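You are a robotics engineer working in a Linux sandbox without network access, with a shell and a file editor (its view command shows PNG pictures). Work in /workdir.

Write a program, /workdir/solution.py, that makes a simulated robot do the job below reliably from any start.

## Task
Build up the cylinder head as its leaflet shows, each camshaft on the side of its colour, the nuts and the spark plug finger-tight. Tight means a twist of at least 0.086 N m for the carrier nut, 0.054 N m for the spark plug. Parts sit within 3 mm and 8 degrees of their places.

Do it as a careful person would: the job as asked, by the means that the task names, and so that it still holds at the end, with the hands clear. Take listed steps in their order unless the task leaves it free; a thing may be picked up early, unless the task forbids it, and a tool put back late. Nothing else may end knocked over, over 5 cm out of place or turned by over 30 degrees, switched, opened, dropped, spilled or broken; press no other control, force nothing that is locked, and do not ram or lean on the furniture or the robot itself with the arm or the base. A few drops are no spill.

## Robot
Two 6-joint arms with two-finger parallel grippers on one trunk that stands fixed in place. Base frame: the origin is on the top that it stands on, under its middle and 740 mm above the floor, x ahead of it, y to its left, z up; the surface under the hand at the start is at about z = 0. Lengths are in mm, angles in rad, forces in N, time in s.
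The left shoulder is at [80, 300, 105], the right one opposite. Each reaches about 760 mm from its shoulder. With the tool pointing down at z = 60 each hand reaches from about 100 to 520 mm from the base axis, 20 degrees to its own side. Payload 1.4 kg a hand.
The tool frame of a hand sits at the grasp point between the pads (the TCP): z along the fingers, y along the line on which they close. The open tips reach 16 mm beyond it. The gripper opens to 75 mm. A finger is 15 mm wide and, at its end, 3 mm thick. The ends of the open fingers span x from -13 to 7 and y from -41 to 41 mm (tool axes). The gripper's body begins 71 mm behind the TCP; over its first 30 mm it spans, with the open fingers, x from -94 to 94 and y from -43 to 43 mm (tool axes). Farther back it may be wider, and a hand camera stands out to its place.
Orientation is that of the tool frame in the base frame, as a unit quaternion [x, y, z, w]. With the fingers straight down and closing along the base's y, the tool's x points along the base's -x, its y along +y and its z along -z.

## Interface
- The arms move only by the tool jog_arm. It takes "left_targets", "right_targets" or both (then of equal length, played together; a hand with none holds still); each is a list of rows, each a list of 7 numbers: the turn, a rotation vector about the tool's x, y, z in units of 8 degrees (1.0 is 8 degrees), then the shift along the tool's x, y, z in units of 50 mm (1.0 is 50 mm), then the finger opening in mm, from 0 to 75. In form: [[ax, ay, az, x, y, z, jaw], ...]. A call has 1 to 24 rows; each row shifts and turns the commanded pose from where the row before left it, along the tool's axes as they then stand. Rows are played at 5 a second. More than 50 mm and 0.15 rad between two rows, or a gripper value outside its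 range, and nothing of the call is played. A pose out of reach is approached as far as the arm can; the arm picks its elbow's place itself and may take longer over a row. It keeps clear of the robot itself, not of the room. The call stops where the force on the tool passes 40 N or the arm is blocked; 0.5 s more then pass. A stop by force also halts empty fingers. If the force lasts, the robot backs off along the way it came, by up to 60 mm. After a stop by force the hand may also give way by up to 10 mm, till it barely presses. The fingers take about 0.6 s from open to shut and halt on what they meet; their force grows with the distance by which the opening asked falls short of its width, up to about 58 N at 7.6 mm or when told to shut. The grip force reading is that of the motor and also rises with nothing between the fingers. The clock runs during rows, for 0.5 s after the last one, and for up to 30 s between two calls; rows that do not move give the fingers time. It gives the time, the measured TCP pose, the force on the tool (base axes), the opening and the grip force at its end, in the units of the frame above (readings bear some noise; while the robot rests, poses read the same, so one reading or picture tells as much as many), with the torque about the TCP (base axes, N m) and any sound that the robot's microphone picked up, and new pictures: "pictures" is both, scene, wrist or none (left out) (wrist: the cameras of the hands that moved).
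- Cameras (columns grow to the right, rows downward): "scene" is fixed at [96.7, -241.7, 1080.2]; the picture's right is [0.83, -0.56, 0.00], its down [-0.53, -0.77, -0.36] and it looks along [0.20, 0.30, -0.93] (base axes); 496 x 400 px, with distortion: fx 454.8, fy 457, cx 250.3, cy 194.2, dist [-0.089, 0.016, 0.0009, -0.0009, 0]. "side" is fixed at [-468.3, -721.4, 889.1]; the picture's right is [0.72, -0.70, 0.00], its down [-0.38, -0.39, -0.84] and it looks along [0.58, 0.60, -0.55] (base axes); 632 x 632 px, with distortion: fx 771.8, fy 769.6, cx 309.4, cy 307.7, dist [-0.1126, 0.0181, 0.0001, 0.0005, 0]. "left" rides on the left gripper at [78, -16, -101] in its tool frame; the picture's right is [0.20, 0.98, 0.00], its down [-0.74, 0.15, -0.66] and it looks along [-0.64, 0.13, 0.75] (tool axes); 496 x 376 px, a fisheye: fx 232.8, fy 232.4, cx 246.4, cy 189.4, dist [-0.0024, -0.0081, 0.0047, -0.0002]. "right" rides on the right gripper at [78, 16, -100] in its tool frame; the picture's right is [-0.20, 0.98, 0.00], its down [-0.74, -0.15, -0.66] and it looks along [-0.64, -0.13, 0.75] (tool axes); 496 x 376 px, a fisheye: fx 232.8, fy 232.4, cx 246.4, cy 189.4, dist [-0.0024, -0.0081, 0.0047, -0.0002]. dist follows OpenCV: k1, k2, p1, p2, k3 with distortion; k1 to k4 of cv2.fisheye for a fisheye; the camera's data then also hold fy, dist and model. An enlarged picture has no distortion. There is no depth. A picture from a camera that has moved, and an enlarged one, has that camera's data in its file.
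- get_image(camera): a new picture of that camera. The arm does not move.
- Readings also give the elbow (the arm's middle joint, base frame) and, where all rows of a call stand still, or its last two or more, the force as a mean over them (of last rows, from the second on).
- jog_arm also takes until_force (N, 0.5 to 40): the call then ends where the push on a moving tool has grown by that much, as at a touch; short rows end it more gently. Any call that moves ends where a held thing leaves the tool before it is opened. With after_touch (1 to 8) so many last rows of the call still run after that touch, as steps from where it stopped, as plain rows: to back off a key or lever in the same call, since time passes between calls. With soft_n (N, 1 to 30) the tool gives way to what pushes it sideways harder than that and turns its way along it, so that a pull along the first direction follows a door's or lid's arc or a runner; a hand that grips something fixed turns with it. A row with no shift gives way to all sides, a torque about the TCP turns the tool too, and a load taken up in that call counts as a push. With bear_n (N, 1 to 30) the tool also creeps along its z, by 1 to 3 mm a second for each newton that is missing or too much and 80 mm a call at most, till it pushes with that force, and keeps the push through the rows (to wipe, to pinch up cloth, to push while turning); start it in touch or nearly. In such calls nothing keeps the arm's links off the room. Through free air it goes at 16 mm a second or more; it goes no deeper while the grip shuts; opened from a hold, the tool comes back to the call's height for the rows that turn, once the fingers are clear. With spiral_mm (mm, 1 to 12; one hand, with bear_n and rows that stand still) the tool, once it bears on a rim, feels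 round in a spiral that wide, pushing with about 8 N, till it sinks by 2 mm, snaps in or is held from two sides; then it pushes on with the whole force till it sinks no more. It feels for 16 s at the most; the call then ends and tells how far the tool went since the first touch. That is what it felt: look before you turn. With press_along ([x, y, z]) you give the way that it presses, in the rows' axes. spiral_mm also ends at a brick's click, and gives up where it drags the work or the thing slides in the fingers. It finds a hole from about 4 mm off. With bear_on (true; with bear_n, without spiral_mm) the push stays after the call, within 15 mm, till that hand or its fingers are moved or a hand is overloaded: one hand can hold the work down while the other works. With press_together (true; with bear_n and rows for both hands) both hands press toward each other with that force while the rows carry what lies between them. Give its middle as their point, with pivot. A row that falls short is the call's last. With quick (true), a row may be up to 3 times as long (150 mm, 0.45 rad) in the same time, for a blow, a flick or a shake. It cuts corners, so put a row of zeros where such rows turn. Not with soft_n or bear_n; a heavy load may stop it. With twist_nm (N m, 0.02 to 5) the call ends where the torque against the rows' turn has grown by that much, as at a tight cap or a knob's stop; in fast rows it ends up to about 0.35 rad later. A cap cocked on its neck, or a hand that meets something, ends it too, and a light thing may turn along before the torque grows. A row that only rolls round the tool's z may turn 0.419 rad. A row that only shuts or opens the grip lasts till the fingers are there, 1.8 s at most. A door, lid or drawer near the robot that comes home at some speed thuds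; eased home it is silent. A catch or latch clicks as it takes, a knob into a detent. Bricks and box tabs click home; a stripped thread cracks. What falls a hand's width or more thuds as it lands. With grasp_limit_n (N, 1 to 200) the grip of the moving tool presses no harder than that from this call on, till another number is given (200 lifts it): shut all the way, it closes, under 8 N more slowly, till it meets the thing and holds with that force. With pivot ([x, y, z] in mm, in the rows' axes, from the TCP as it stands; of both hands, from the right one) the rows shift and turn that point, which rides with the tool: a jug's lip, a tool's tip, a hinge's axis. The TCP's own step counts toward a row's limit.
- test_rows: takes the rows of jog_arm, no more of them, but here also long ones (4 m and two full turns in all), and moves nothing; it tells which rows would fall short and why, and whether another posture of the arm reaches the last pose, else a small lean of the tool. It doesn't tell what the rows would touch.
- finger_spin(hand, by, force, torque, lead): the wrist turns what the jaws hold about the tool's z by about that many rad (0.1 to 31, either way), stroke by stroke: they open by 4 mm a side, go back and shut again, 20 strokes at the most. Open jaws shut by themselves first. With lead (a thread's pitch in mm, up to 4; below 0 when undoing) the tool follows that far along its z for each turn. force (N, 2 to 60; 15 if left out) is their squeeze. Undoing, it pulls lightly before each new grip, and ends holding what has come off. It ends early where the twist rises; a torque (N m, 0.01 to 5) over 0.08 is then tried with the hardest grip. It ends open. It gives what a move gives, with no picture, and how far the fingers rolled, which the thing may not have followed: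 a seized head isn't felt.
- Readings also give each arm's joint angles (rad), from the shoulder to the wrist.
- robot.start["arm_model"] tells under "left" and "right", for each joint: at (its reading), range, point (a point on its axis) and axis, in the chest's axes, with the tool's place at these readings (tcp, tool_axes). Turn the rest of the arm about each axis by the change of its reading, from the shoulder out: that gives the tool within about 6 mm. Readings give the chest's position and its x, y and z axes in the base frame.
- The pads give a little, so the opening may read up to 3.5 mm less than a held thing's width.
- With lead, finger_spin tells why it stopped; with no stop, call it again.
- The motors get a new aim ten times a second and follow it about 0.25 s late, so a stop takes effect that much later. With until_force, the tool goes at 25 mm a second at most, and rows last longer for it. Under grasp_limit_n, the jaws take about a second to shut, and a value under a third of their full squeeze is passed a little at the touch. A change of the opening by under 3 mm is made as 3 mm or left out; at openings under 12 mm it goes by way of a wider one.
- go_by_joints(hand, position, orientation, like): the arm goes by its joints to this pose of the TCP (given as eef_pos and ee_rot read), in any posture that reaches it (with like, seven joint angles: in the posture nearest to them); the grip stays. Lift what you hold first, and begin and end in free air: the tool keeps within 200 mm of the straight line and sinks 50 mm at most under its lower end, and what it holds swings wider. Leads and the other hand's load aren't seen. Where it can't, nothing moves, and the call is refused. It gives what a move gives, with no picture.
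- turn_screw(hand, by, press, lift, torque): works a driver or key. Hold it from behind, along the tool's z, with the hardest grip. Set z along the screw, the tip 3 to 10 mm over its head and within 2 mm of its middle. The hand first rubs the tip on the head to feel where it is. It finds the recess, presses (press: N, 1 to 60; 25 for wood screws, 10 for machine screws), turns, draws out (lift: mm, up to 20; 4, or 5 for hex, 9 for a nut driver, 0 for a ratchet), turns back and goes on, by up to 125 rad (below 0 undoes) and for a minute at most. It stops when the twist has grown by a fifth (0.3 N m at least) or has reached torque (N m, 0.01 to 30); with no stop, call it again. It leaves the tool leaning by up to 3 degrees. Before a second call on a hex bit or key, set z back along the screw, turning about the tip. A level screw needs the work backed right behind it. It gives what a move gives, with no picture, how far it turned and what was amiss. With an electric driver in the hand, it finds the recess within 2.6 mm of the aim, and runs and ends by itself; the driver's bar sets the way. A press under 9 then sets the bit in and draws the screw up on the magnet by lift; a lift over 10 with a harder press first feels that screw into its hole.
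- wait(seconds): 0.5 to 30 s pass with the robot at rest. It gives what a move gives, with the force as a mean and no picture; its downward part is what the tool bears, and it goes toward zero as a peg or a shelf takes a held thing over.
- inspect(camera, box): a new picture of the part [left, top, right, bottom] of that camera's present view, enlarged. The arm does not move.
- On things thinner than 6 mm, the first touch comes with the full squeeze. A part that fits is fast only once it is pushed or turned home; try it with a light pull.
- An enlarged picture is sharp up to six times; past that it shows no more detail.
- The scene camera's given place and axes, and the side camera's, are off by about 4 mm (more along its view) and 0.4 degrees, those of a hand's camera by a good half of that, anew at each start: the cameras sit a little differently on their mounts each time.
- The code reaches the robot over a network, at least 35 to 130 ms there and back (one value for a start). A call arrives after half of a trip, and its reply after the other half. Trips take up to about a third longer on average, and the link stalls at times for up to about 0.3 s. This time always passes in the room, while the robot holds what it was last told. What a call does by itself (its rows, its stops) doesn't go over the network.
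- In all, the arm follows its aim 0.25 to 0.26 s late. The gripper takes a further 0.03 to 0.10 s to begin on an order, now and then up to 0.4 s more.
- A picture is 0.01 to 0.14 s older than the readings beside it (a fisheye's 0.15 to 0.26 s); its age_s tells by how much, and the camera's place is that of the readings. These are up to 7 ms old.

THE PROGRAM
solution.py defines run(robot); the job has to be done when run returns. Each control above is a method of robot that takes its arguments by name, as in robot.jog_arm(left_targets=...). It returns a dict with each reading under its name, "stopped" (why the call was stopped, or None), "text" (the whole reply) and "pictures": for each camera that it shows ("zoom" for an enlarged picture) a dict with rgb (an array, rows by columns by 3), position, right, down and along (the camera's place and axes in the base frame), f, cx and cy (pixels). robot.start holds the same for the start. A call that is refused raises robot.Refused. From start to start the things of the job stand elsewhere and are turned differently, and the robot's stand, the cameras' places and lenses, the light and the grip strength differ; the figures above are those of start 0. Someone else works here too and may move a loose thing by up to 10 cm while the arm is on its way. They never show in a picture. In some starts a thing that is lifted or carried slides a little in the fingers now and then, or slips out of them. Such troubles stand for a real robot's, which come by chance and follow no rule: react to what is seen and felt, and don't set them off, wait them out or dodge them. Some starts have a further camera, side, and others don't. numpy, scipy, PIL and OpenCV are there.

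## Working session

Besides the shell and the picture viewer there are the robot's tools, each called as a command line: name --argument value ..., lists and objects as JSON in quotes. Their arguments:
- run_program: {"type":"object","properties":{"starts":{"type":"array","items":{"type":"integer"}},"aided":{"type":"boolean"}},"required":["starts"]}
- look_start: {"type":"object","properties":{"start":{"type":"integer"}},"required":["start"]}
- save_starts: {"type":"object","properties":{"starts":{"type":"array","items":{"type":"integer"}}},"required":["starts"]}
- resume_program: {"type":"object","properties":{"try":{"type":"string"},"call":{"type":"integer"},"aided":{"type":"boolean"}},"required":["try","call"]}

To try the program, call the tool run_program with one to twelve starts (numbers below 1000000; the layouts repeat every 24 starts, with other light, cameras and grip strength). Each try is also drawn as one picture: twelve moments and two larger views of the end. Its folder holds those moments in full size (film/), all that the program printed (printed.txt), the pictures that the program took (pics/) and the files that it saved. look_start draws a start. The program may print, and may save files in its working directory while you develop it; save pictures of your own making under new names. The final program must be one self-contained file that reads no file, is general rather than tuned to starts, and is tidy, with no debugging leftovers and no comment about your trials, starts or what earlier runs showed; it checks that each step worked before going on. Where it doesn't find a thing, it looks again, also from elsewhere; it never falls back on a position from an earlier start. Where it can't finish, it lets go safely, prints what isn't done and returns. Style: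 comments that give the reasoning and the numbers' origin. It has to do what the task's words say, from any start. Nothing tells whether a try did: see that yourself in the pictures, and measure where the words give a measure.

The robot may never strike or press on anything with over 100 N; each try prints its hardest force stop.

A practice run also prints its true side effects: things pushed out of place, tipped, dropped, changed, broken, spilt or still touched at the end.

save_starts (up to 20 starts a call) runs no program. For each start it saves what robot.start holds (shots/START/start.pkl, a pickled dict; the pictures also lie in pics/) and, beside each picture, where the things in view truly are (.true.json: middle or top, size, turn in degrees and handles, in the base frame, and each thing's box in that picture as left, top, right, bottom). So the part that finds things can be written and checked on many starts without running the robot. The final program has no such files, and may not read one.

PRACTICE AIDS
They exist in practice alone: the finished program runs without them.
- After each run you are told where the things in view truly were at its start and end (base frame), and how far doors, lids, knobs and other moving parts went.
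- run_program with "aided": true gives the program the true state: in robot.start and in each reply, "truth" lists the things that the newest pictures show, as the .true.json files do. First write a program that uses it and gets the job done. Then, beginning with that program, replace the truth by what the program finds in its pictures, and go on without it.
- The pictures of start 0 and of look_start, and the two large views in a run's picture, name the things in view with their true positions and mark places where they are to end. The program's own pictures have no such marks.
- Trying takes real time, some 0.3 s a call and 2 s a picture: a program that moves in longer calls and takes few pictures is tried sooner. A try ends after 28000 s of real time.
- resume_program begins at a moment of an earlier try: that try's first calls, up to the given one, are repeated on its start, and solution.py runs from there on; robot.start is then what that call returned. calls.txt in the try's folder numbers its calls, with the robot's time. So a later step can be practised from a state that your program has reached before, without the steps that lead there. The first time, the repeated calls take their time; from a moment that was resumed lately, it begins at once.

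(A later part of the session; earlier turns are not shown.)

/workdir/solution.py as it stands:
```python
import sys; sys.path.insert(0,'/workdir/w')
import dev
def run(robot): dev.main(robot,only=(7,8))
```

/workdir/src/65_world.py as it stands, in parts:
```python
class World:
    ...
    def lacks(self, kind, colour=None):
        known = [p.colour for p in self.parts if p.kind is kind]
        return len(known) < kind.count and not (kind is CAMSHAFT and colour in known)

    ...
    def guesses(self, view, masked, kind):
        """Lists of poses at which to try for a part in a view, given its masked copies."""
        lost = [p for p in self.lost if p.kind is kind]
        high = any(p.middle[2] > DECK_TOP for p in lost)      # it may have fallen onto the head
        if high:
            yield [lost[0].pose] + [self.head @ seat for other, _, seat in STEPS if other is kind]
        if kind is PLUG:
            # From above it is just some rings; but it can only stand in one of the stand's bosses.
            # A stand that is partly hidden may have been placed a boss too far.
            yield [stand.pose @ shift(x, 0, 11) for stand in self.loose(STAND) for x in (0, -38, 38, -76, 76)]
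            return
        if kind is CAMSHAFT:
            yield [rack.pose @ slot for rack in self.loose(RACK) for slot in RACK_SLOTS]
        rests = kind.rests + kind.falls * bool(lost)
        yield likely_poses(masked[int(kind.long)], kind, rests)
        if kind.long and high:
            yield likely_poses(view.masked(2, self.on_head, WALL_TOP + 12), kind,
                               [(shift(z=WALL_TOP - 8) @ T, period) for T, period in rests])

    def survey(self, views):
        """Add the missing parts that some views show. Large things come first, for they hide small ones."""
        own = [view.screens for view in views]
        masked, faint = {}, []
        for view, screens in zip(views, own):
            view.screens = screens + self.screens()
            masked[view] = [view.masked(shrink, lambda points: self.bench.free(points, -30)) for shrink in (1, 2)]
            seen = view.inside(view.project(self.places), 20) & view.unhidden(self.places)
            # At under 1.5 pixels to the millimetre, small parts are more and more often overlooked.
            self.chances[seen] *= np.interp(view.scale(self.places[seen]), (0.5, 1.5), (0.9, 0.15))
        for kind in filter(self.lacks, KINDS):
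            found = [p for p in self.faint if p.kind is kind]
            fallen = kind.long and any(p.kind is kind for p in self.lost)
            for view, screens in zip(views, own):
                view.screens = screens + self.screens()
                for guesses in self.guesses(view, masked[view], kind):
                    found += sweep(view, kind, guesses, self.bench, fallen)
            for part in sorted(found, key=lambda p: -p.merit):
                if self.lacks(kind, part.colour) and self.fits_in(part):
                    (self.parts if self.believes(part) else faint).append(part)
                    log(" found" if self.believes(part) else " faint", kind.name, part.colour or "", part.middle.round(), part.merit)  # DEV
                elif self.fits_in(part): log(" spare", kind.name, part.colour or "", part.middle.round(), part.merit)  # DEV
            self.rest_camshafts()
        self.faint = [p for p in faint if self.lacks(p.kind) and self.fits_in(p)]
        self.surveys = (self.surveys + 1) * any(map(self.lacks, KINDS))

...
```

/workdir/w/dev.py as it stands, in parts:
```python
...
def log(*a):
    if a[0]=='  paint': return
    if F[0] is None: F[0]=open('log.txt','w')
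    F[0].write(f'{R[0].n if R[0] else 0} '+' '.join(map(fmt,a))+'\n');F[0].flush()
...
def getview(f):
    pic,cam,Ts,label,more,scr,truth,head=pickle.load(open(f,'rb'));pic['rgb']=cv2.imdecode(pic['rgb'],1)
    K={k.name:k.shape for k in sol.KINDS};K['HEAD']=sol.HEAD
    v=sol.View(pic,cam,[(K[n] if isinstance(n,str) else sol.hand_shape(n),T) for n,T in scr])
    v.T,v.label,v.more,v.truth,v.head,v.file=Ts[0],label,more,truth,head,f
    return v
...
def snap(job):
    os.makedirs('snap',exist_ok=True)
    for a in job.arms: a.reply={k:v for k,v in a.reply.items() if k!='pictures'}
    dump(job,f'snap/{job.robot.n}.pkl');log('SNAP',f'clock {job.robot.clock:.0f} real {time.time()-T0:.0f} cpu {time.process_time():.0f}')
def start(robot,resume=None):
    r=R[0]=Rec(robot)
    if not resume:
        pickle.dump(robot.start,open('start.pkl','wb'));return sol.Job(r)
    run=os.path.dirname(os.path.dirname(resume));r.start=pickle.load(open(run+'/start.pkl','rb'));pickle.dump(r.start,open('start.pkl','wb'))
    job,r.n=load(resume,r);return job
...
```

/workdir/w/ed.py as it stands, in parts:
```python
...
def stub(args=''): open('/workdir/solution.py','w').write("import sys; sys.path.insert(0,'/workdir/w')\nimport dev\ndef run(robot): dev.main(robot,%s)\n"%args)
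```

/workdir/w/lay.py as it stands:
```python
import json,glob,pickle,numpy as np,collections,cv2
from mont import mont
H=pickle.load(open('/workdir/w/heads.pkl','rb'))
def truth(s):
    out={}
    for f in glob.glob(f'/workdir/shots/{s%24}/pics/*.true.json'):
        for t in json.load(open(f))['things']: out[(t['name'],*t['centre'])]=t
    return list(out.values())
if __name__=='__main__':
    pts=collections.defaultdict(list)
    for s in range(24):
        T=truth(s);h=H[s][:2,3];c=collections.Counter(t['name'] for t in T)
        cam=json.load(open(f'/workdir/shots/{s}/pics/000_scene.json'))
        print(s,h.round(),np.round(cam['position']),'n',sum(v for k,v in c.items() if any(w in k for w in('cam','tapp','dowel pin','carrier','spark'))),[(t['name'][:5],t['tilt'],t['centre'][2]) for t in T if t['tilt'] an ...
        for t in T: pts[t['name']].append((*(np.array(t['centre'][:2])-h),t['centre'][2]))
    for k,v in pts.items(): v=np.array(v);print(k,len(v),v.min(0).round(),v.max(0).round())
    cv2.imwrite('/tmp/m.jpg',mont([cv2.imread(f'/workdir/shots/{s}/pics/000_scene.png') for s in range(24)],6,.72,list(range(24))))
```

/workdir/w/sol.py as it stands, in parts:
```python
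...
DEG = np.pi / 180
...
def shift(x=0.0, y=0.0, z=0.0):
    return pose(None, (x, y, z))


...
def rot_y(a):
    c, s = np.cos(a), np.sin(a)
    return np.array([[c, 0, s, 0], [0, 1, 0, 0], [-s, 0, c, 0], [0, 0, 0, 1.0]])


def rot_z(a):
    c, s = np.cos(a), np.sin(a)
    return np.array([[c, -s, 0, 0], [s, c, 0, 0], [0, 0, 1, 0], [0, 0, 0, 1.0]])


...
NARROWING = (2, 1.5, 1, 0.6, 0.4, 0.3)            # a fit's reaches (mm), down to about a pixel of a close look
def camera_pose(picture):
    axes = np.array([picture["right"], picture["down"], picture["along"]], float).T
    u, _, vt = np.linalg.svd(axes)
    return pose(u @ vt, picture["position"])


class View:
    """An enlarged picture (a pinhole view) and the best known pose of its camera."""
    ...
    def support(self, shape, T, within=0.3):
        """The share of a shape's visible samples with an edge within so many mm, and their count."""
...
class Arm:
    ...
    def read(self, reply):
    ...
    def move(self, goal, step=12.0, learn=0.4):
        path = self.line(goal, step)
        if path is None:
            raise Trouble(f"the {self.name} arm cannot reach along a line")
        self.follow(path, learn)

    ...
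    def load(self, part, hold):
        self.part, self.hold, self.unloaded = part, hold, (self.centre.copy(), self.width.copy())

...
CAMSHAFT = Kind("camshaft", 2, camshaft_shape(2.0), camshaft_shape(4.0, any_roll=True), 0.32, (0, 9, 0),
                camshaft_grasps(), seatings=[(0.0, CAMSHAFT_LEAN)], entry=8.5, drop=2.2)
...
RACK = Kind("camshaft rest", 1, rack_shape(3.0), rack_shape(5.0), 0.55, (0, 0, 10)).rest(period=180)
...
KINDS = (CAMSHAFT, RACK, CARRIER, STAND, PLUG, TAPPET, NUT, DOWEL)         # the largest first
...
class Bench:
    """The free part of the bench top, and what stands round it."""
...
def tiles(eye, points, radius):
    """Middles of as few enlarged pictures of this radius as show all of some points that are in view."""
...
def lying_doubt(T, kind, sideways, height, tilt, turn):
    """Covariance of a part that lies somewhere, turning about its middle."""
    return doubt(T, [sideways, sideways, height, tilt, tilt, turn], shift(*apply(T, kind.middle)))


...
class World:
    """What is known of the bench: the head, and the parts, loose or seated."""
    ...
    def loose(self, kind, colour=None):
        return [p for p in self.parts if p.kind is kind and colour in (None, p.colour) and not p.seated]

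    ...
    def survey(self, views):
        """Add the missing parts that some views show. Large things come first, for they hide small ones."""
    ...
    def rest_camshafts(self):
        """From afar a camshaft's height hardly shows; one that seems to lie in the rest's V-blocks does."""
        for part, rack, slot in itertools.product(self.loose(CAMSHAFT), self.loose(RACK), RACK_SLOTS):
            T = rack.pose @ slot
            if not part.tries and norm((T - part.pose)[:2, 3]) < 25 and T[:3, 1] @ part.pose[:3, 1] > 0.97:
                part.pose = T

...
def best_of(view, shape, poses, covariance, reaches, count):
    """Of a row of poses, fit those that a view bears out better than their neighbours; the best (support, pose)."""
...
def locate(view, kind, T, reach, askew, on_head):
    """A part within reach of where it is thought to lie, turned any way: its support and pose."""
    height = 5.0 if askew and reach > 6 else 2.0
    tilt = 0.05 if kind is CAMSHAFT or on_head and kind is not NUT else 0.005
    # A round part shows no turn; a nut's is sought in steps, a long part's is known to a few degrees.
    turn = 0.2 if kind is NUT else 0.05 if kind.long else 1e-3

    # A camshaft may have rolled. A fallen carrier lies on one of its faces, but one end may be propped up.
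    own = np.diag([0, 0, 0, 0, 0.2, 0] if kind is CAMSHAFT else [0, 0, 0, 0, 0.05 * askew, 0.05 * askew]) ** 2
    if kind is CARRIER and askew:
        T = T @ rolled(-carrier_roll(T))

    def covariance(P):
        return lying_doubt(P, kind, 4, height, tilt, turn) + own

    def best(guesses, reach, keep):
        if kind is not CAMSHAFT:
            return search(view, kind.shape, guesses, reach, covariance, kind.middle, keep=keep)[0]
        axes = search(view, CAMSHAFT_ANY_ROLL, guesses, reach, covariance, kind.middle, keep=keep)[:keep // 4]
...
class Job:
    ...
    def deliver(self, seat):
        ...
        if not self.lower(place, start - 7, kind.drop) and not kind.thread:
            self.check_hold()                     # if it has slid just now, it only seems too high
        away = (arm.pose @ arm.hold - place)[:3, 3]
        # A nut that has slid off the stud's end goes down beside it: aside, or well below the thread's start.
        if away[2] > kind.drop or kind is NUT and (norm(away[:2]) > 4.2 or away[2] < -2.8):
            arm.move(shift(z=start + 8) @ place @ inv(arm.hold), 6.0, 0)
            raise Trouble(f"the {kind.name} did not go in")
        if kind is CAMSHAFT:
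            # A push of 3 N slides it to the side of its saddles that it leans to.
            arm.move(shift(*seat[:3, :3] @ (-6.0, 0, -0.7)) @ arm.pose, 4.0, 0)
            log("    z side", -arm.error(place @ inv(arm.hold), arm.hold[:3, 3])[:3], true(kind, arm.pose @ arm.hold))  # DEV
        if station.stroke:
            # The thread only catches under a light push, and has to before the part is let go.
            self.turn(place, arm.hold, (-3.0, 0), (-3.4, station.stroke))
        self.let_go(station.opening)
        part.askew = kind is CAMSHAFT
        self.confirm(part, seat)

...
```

View /tmp/a.png

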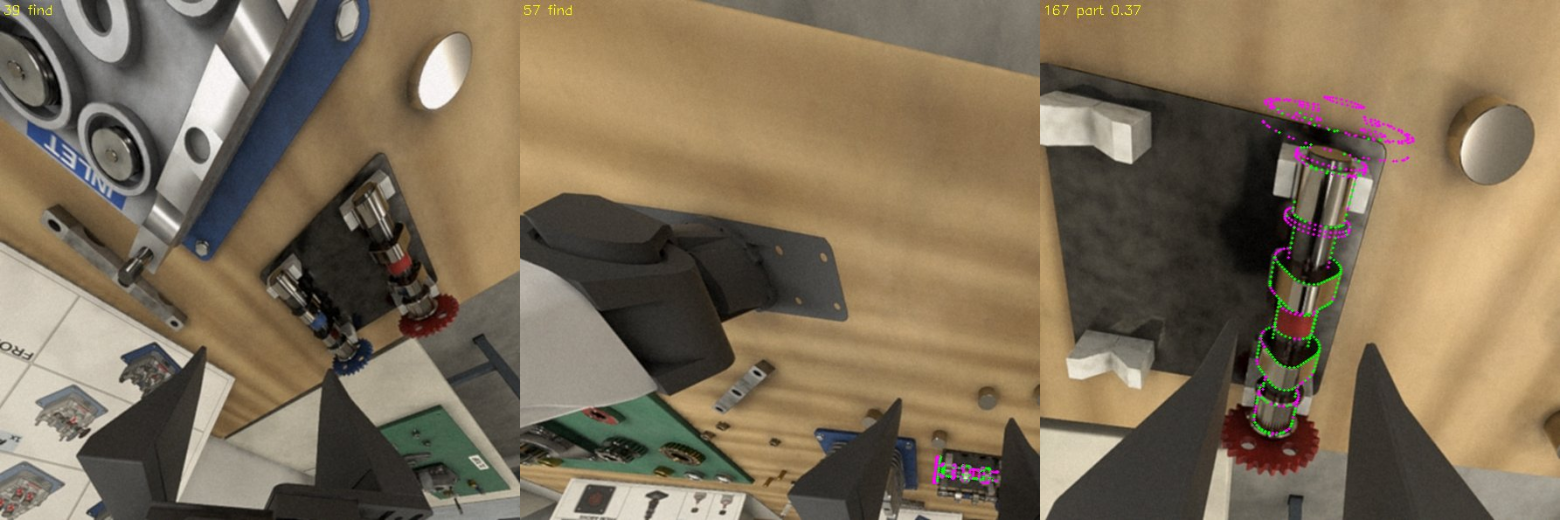

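```bash
cd /workdir/w; cat > fliptest.py <<'EOF'
import dev,sol,glob,pickle,sys,time,random
from sol import *
sol.log=lambda *a:None
fs=[]
for f in sorted(glob.glob('/workdir/runs/0[345]*/dbg/*.pkl')):
    try: d=pickle.load(open(f,'rb'))
    except Exception: continue
    if len(d)==8 and d[3].startswith('part') and d[4] and d[4][0]=='camshaft': fs.append(f)
print(len(fs));random.seed(1);random.shuffle(fs)
k=int(sys.argv[1])
for f in fs[k:120:2]:
    v=dev.getview(f);T=v.T;t=time.time()
    s=v.support(CAMSHAFT.shape,T)[0]
    cov=lambda P: lying_doubt(P,CAMSHAFT,4,2,0.05,0.05)+np.diag([0,0,0,0,0.2,0])**2
    F=T@rot_z(np.pi)
    s2,P=best_of(v,CAMSHAFT.shape,[F@rot_y(a*DEG) for a in range(-14,15,2)],cov,NARROWING,2)
    s3,_=best_of(v,CAMSHAFT.shape,[P@rot_z(np.pi)@rot_y(a*DEG) for a in range(-14,15,2)],cov,NARROWING,2)
    print(f[14:],f'{s:.2f} flip {s2:.2f} back {s3:.2f} d {s-s2:.2f} {time.time()-t:.1f}s',flush=True)
EOF
python fliptest.py 0 > /tmp/f0.txt & python fliptest.py 1 > /tmp/f1.txt; wait; cat /tmp/f0.txt /tmp/f1.txt | sort -k8,8n | head -45; cat /tmp/f0.txt /tmp/f1.txt | wc -l
```

```text
035_start4/dbg/0103.pkl 0.33 flip 0.39 back 0.52 d -0.06 0.6s
035_start22/dbg/0069.pkl 0.42 flip 0.45 back 0.57 d -0.03 0.5s
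035_start3/dbg/0167.pkl 0.44 flip 0.45 back 0.56 d -0.01 0.6s
802
802
035_start19/dbg/0067.pkl 0.43 flip 0.42 back 0.69 d 0.01 0.6s
039_start2/dbg/0229.pkl 0.28 flip 0.25 back 0.28 d 0.02 0.6s
035_start3/dbg/0066.pkl 0.42 flip 0.38 back 0.61 d 0.04 0.5s
035_start22/dbg/0114.pkl 0.45 flip 0.39 back 0.67 d 0.05 0.5s
035_start0/dbg/0106.pkl 0.47 flip 0.41 back 0.59 d 0.06 0.6s
035_start8/dbg/0125.pkl 0.47 flip 0.40 back 0.56 d 0.07 0.7s
035_start13/dbg/0213.pkl 0.44 flip 0.37 back 0.57 d 0.08 0.6s
035_start19/dbg/0275.pkl 0.50 flip 0.42 back 0.64 d 0.08 0.5s
035_start3/dbg/0225.pkl 0.41 flip 0.34 back 0.55 d 0.08 0.6s
039_start2/dbg/0134.pkl 0.43 flip 0.35 back 0.58 d 0.08 0.7s
035_start12/dbg/0078.pkl 0.50 flip 0.40 back 0.58 d 0.09 0.5s
035_start2/dbg/0082.pkl 0.46 flip 0.37 back 0.58 d 0.09 0.5s
035_start19/dbg/0111.pkl 0.54 flip 0.44 back 0.67 d 0.10 0.5s
035_start23/dbg/0218.pkl 0.54 flip 0.44 back 0.63 d 0.10 0.7s
035_start4/dbg/0136.pkl 0.42 flip 0.32 back 0.51 d 0.10 0.6s
035_start8/dbg/0149.pkl 0.47 flip 0.37 back 0.60 d 0.10 0.7s
035_start13/dbg/0313.pkl 0.55 flip 0.44 back 0.65 d 0.11 0.6s
035_start18/dbg/0200.pkl 0.54 flip 0.42 back 0.64 d 0.12 0.6s
035_start13/dbg/0316.pkl 0.53 flip 0.40 back 0.62 d 0.13 0.5s
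035_start18/dbg/0060.pkl 0.54 flip 0.41 back 0.58 d 0.13 0.5s
035_start19/dbg/0064.pkl 0.53 flip 0.40 back 0.63 d 0.13 0.6s
050_start78/dbg/0485.pkl 0.56 flip 0.43 back 0.70 d 0.13 0.6s
035_start6/dbg/0125.pkl 0.59 flip 0.44 back 0.69 d 0.15 0.6s
036_start4/dbg/0107.pkl 0.54 flip 0.39 back 0.54 d 0.15 0.6s
039_start2/dbg/0082.pkl 0.54 flip 0.39 back 0.62 d 0.15 0.7s
039_start4/dbg/0435.pkl 0.52 flip 0.37 back 0.52 d 0.15 0.7s
039_start5/dbg/0165.pkl 0.55 flip 0.39 back 0.55 d 0.15 0.6s
050_start84/dbg/0534.pkl 0.54 flip 0.39 back 0.54 d 0.15 0.6s
050_start84/dbg/0829.pkl 0.54 flip 0.40 back 0.58 d 0.15 0.5s
035_start4/dbg/0172.pkl 0.53 flip 0.37 back 0.56 d 0.16 0.6s
035_start8/dbg/0086.pkl 0.54 flip 0.37 back 0.56 d 0.16 0.4s
036_start12/dbg/0124.pkl 0.59 flip 0.43 back 0.59 d 0.16 0.6s
036_start4/dbg/0109.pkl 0.52 flip 0.36 back 0.52 d 0.16 0.6s
039_start10/dbg/0172.pkl 0.55 flip 0.38 back 0.54 d 0.16 0.6s
036_start12/dbg/0039.pkl 0.52 flip 0.35 back 0.59 d 0.17 0.6s
050_start84/dbg/0660.pkl 0.54 flip 0.38 back 0.54 d 0.17 0.6s
035_start23/dbg/0114.pkl 0.62 flip 0.44 back 0.69 d 0.18 0.5s
036_start22/dbg/0181.pkl 0.54 flip 0.36 back 0.55 d 0.18 0.6s
039_start0/dbg/0340.pkl 0.59 flip 0.41 back 0.60 d 0.18 0.7s
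039_start4/dbg/0149.pkl 0.56 flip 0.37 back 0.56 d 0.18 0.6s
122
```

```bash
cd /workdir/w; ./E <<'EOF'
sub('80','''            # A push of 3 N slides it to the side of its saddles that it leans to.
            arm.move(shift(*seat[:3, :3] @ (-6.0, 0, -0.7)) @ arm.pose, 4.0, 0)
''','''            # 3 N slide it to the side that it leans to, and as many from above keep it from riding up there.
            arm.move(shift(*seat[:3, :3] @ (-6.0, 0, -6.0)) @ arm.pose, 5.0, 0)
''')
sub('75','''    if kind is CARRIER and askew:
        # It looks much''','''    if kind is CAMSHAFT:
        # But for its sprocket it looks the same end for end. The right way round has some 0.15 more support.
        same, swapped = (best_of(view, kind.shape, [found[1] @ turn @ rot_y(a * DEG) for a in range(-14, 15, 2)],
                                 covariance, NARROWING, 2) for turn in SPINS[::12])
        log("   ends", found[0], same[0], swapped[0])  # DEV
        found = max(found, same, key=lambda f: f[0])
        found = swapped if swapped[0] > found[0] + 0.04 else found
    if kind is CARRIER and askew:
        # It looks much''')
sub('65','''        for kind in filter(self.lacks, KINDS):
            found = [p for p in self.faint''','''        # The camshafts are tried for once more when their rest has told where they may lie.
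        for kind in filter(self.lacks, (CAMSHAFT, RACK) * self.lacks(RACK) + KINDS):
            found = [p for p in self.faint''')
EOF
sed -n '/def survey/,/surveys + 1/p' ../src/65_world.py
```

```text
    def survey(self, views):
        """Add the missing parts that some views show. Large things come first, for they hide small ones."""
        own = [view.screens for view in views]
        masked, faint = {}, []
        for view, screens in zip(views, own):
            view.screens = screens + self.screens()
            masked[view] = [view.masked(shrink, lambda points: self.bench.free(points, -30)) for shrink in (1, 2)]
            seen = view.inside(view.project(self.places), 20) & view.unhidden(self.places)
            # At under 1.5 pixels to the millimetre, small parts are more and more often overlooked.
            self.chances[seen] *= np.interp(view.scale(self.places[seen]), (0.5, 1.5), (0.9, 0.15))
        # The camshafts are tried for once more when their rest has told where they may lie.
        for kind in filter(self.lacks, (CAMSHAFT, RACK) * self.lacks(RACK) + KINDS):
            found = [p for p in self.faint if p.kind is kind]
            fallen = kind.long and any(p.kind is kind for p in self.lost)
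            for view, screens in zip(views, own):
                view.screens = screens + self.screens()
                for guesses in self.guesses(view, masked[view], kind):
                    found += sweep(view, kind, guesses, self.bench, fallen)
            for part in sorted(found, key=lambda p: -p.merit):
                if self.lacks(kind, part.colour) and self.fits_in(part):
                    (self.parts if self.believes(part) else faint).append(part)
                    log(" found" if self.believes(part) else " faint", kind.name, part.colour or "", part.middle.round(), part.merit)  # DEV
                elif self.fits_in(part): log(" spare", kind.name, part.colour or "", part.middle.round(), part.merit)  # DEV
            self.rest_camshafts()
        self.faint = [p for p in faint if self.lacks(p.kind) and self.fits_in(p)]
        self.surveys = (self.surveys + 1) * any(map(self.lacks, KINDS))
```

```bash
cd /workdir/w; ./E <<'EOF'
sub('65','''        # The camshafts are tried for once more when their rest has told where they may lie.
        for kind in filter(self.lacks, (CAMSHAFT, RACK) * self.lacks(RACK) + KINDS):
            found = [p for p in self.faint''','''        queue = list(KINDS)
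        while queue := list(filter(self.lacks, queue)):
            kind = queue.pop(0)
            found = [p for p in self.faint''')
sub('65','''            self.rest_camshafts()
        self.faint''','''            self.rest_camshafts()
            if kind is RACK and self.loose(RACK):     # it tells where else to try for the camshafts
                queue.insert(0, CAMSHAFT)
        self.faint''')
EOF
python - <<'EOF'
import re
s=open('/workdir/w/dev.py').read()
s=s.replace("log('SNAP',f'clock {job.robot.clock:.0f} real {time.time()-T0:.0f} cpu {time.process_time():.0f}')","log('SNAP',f'clock {job.robot.clock:.0f} real {time.time()-T0:.0f} cpu {time.process_time():.0f} rss {__import__(\"resource\").getrusage(0).ru_maxrss//1024}')")
open('/workdir/w/dev.py','w').write(s)
EOF
ls; sed -n 1,60p dettest.py; free -m; cat /sys/fs/cgroup/memory.max /sys/fs/cgroup/memory.events /sys/fs/cgroup/memory.peak 2>/dev/null
```

```text
E
P
__pycache__
_p.py
ba.py
benchviz.py
cal1.py
cal2.py
cal3.pkl
cal9.pkl
camba.py
camfit.py
camfit2.py
camfit3.py
camtest.py
carfit.py
cartest.py
cs.sh
dbg.py
dettest.py
dev.py
dropsum.sh
ed.py
elb.py
ex.py
final.py
fing.py
fingfit.py
fits.py
fliptest.py
fmap.txt
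fr.py
fr2.py
grab.pkl
grab.py
grid.py
headfit.py
headfit2.py
heads.pkl
heads.py
hf.pkl
hf2.pkl
kin0.py
lat.py
lay.py
leaf.py
lg.sh
m.png
m2.png
m3.png
merit.py
mont.py
moved.py
nutba.pkl
nutba.py
nutev.pkl
nutev.py
nutev2.py
outs.py
pic.py
plot.py
plugfit.py
prof.py
rackfit.py
rect.py
rr.py
scenes0.png
scenes12.png
selfR.npy
slips.py
sol.py
steps.pkl
stuck.py
summ.sh
t.png
t.py
tau.npy
tr.py
tri.py
viz.py
zs.py
import sys,pickle,glob,time,re,types
import sol
from sol import *
from lay import truth
SEEN={};NAMES={'tappet':'bucket tappet','spark plug':'spark plug','dowel':'dowel pin','carrier':'cam carrier','nut':'carrier nut','camshaft':'t camshaft'}
np.set_printoptions(precision=2,suppress=True,linewidth=170)
def compare(world,s):
    T=[t for t in truth(s) if any(n in t['name'] for n in NAMES.values())];out=[];errs=[]
    for p in world.parts:
        if p.kind.name not in NAMES: out.append(f'{p.kind.name[-5:]} {p.merit:.2f}');continue
        m=[t for t in T if NAMES[p.kind.name] in t['name'] and (p.colour or '').replace('brass','') in t['name'] and norm(np.array(t['centre'][:2])-p.middle[:2])<25]
        if m: T.remove(m[0]);errs.append(p.middle[:2]-m[0]['centre'][:2])
        else: out.append(f'FALSE {p.kind.name} {p.middle.round()} {p.merit:.2f}')
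    errs=np.array(errs);md=np.median(errs,0)
    return f"{s} err {md.round()} max {norm(errs-md).max():.0f} {out} missed {[(t['name'][-6:],*map(int,t['centre'])) for t in T]}"
if __name__=='__main__':
  sol.log=lambda *a:print(*a) if a[0] in (' spare','  paint') and not SEEN.get((a[0],a[1],str(a[2]//20 if a[0]=='  paint' else a[3]//20),a[3] if a[0]=='  paint' else 0)) and not SEEN.update({(a[0],a[1],str(a[2]//20 if a[0]=='  paint' else a[3]//20),a[3] if a[0]=='  paint' else 0):1}) else None
  for f in sorted(glob.glob('../runs/02[45]*/tiles.pkl')):
    s=int(re.search(r'start(\d+)',f)[1]);head,pics=pickle.load(open(f,'rb'));t0=time.time()
    w=World(Bench(head,None),[types.SimpleNamespace(base=np.array([60,y,105])) for y in(300,-300)]);w.survey([View(p,camera_pose(p)) for p in pics])
    print(compare(w,s),round(time.time()-t0),'s')
               total        used        free      shared  buff/cache   available
Mem:            3984         469        2352          13        1447        3515
Swap:              0           0           0
```

```bash
cd /workdir/w; ./P <<'EOF'
import resource,types
rss=lambda:resource.getrusage(0).ru_maxrss//1024
print('import',rss())
f=sorted(glob.glob('../runs/02[45]*/tiles.pkl'))[3]
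head,pics=pickle.load(open(f,'rb'));print(len(pics),[p['rgb'].shape for p in pics],rss())
w=World(Bench(head,None),[types.SimpleNamespace(base=np.array([60,y,105])) for y in(300,-300)])
t=time.time();w.survey([View(p,camera_pose(p)) for p in pics]);print(rss(),time.time()-t,len(w.parts))
EOF
```

```text
import 93
9 [(394, 496, 3), (394, 496, 3), (394, 496, 3), (394, 496, 3), (394, 496, 3), (394, 496, 3), (394, 496, 3), (394, 496, 3), (394, 496, 3)] 98
322 21.606746435165405 13
```

```bash
cd /workdir/w; ./E <<'EOF'
sub('30','''        """For each direction, how much better an edge of it is near a pixel than is usual there."""''','''        """For each direction, how much better an edge of it is near a pixel than is usual there (per cent)."""''')
sub('30','''            self._maps[spread] = np.array(maps)
''','''            self._maps[spread] = np.round(100 * np.array(maps)).astype(np.int8)
''')
sub('30','''        return score / max(len(pixels), 8)
''','''        return score / (100 * max(len(pixels), 8))
''')
EOF
./P <<'EOF'
import resource,types
rss=lambda:resource.getrusage(0).ru_maxrss//1024
f=sorted(glob.glob('../runs/02[45]*/tiles.pkl'))[3]
head,pics=pickle.load(open(f,'rb'))
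w=World(Bench(head,None),[types.SimpleNamespace(base=np.array([60,y,105])) for y in(300,-300)])
t=time.time();w.survey([View(p,camera_pose(p)) for p in pics]);print(rss(),time.time()-t,len(w.parts))
EOF
grep -n "edge_maps\|\.slide(" ../src/*.py; grep -n "queue" ../src/65_world.py
```

```text
264 28.51248526573181 13
../src/30_view.py:114:    def edge_maps(self, spread):
../src/30_view.py:134:        maps = self.edge_maps(spread)
../src/30_view.py:201:        for value, offset in peaks(view.slide(shape, T, int(reach * scale) + 1, spread), keep, 2 * spread + 1):
../src/60_survey.py:185:        scores = np.array([view.slide(kind.outline, T, int(span.max() / 2) + 2, spread) for T in guesses])
104:        queue = list(KINDS)
105:        while queue := list(filter(self.lacks, queue)):
106:            kind = queue.pop(0)
120:                queue.insert(0, CAMSHAFT)
```

```bash
cd /workdir/w; ./P <<'EOF'
import resource,types,tracemalloc
f=sorted(glob.glob('../runs/02[45]*/tiles.pkl'))[3]
head,pics=pickle.load(open(f,'rb'))
w=World(Bench(head,None),[types.SimpleNamespace(base=np.array([60,y,105])) for y in(300,-300)])
tracemalloc.start()
o=sol.likely_poses
def lp(v,k,r):
    tracemalloc.reset_peak();x=o(v,k,r);c,p=tracemalloc.get_traced_memory();print(k.name[:4],c>>20,p>>20,end=' | ');return x
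sol.likely_poses=lp
w.survey([View(p,camera_pose(p)) for p in pics])
EOF
```

```text
cams 99 122 | cams 100 122 | cams 100 125 | cams 101 126 | cams 101 126 | cams 102 125 | cams 103 127 | cams 103 128 | cams 104 129 | cams 104 118 | cams 104 118 | cams 104 119 | cams 104 119 | cams 104 119 | cams 104 118 | cams 104 119 | cams 104 119 | cams 104 119 | cams 104 126 | cams 104 126 | cams 104 128 | cams 104 129 | cams 104 129 | cams 104 127 | cams 104 128 | cams 104 128 | cams 104 129 | carr 104 115 | carr 104 115 | carr 104 115 | carr 104 115 | carr 104 115 | carr 104 115 | carr 104 115 | carr 104 115 | carr 104 115 | plug 104 113 | plug 104 113 | plug 104 114 | plug 104 114 | plug 104 114 | plug 104 113 | plug 104 114 | plug 104 114 | plug 104 114 | tapp 106 135 | tapp 108 137 | tapp 110 140 | tapp 113 142 | tapp 115 144 | tapp 117 146 | tapp 119 149 | tapp 122 151 | tapp 124 153 | nut 124 128 | nut 124 126 | nut 124 128 | nut 124 128 | nut 124 128 | nut 124 128 | nut 124 128 | nut 124 128 | nut 124 128 | dowe 124 126 | dowe 124 125 | dowe 124 125 | dowe 124 125 | dowe 124 125 | dowe 124 126 | dowe 124 125 | dowe 124 125 | dowe 124 125 | 
```

```bash
cd /workdir/w; ./E <<'EOF'
stub("only=(7,8),keep=('part',)")
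EOF
cat ../solution.py
```

```text
import sys; sys.path.insert(0,'/workdir/w')
import dev
def run(robot): dev.main(robot,only=(7,8),keep=('part',))
```

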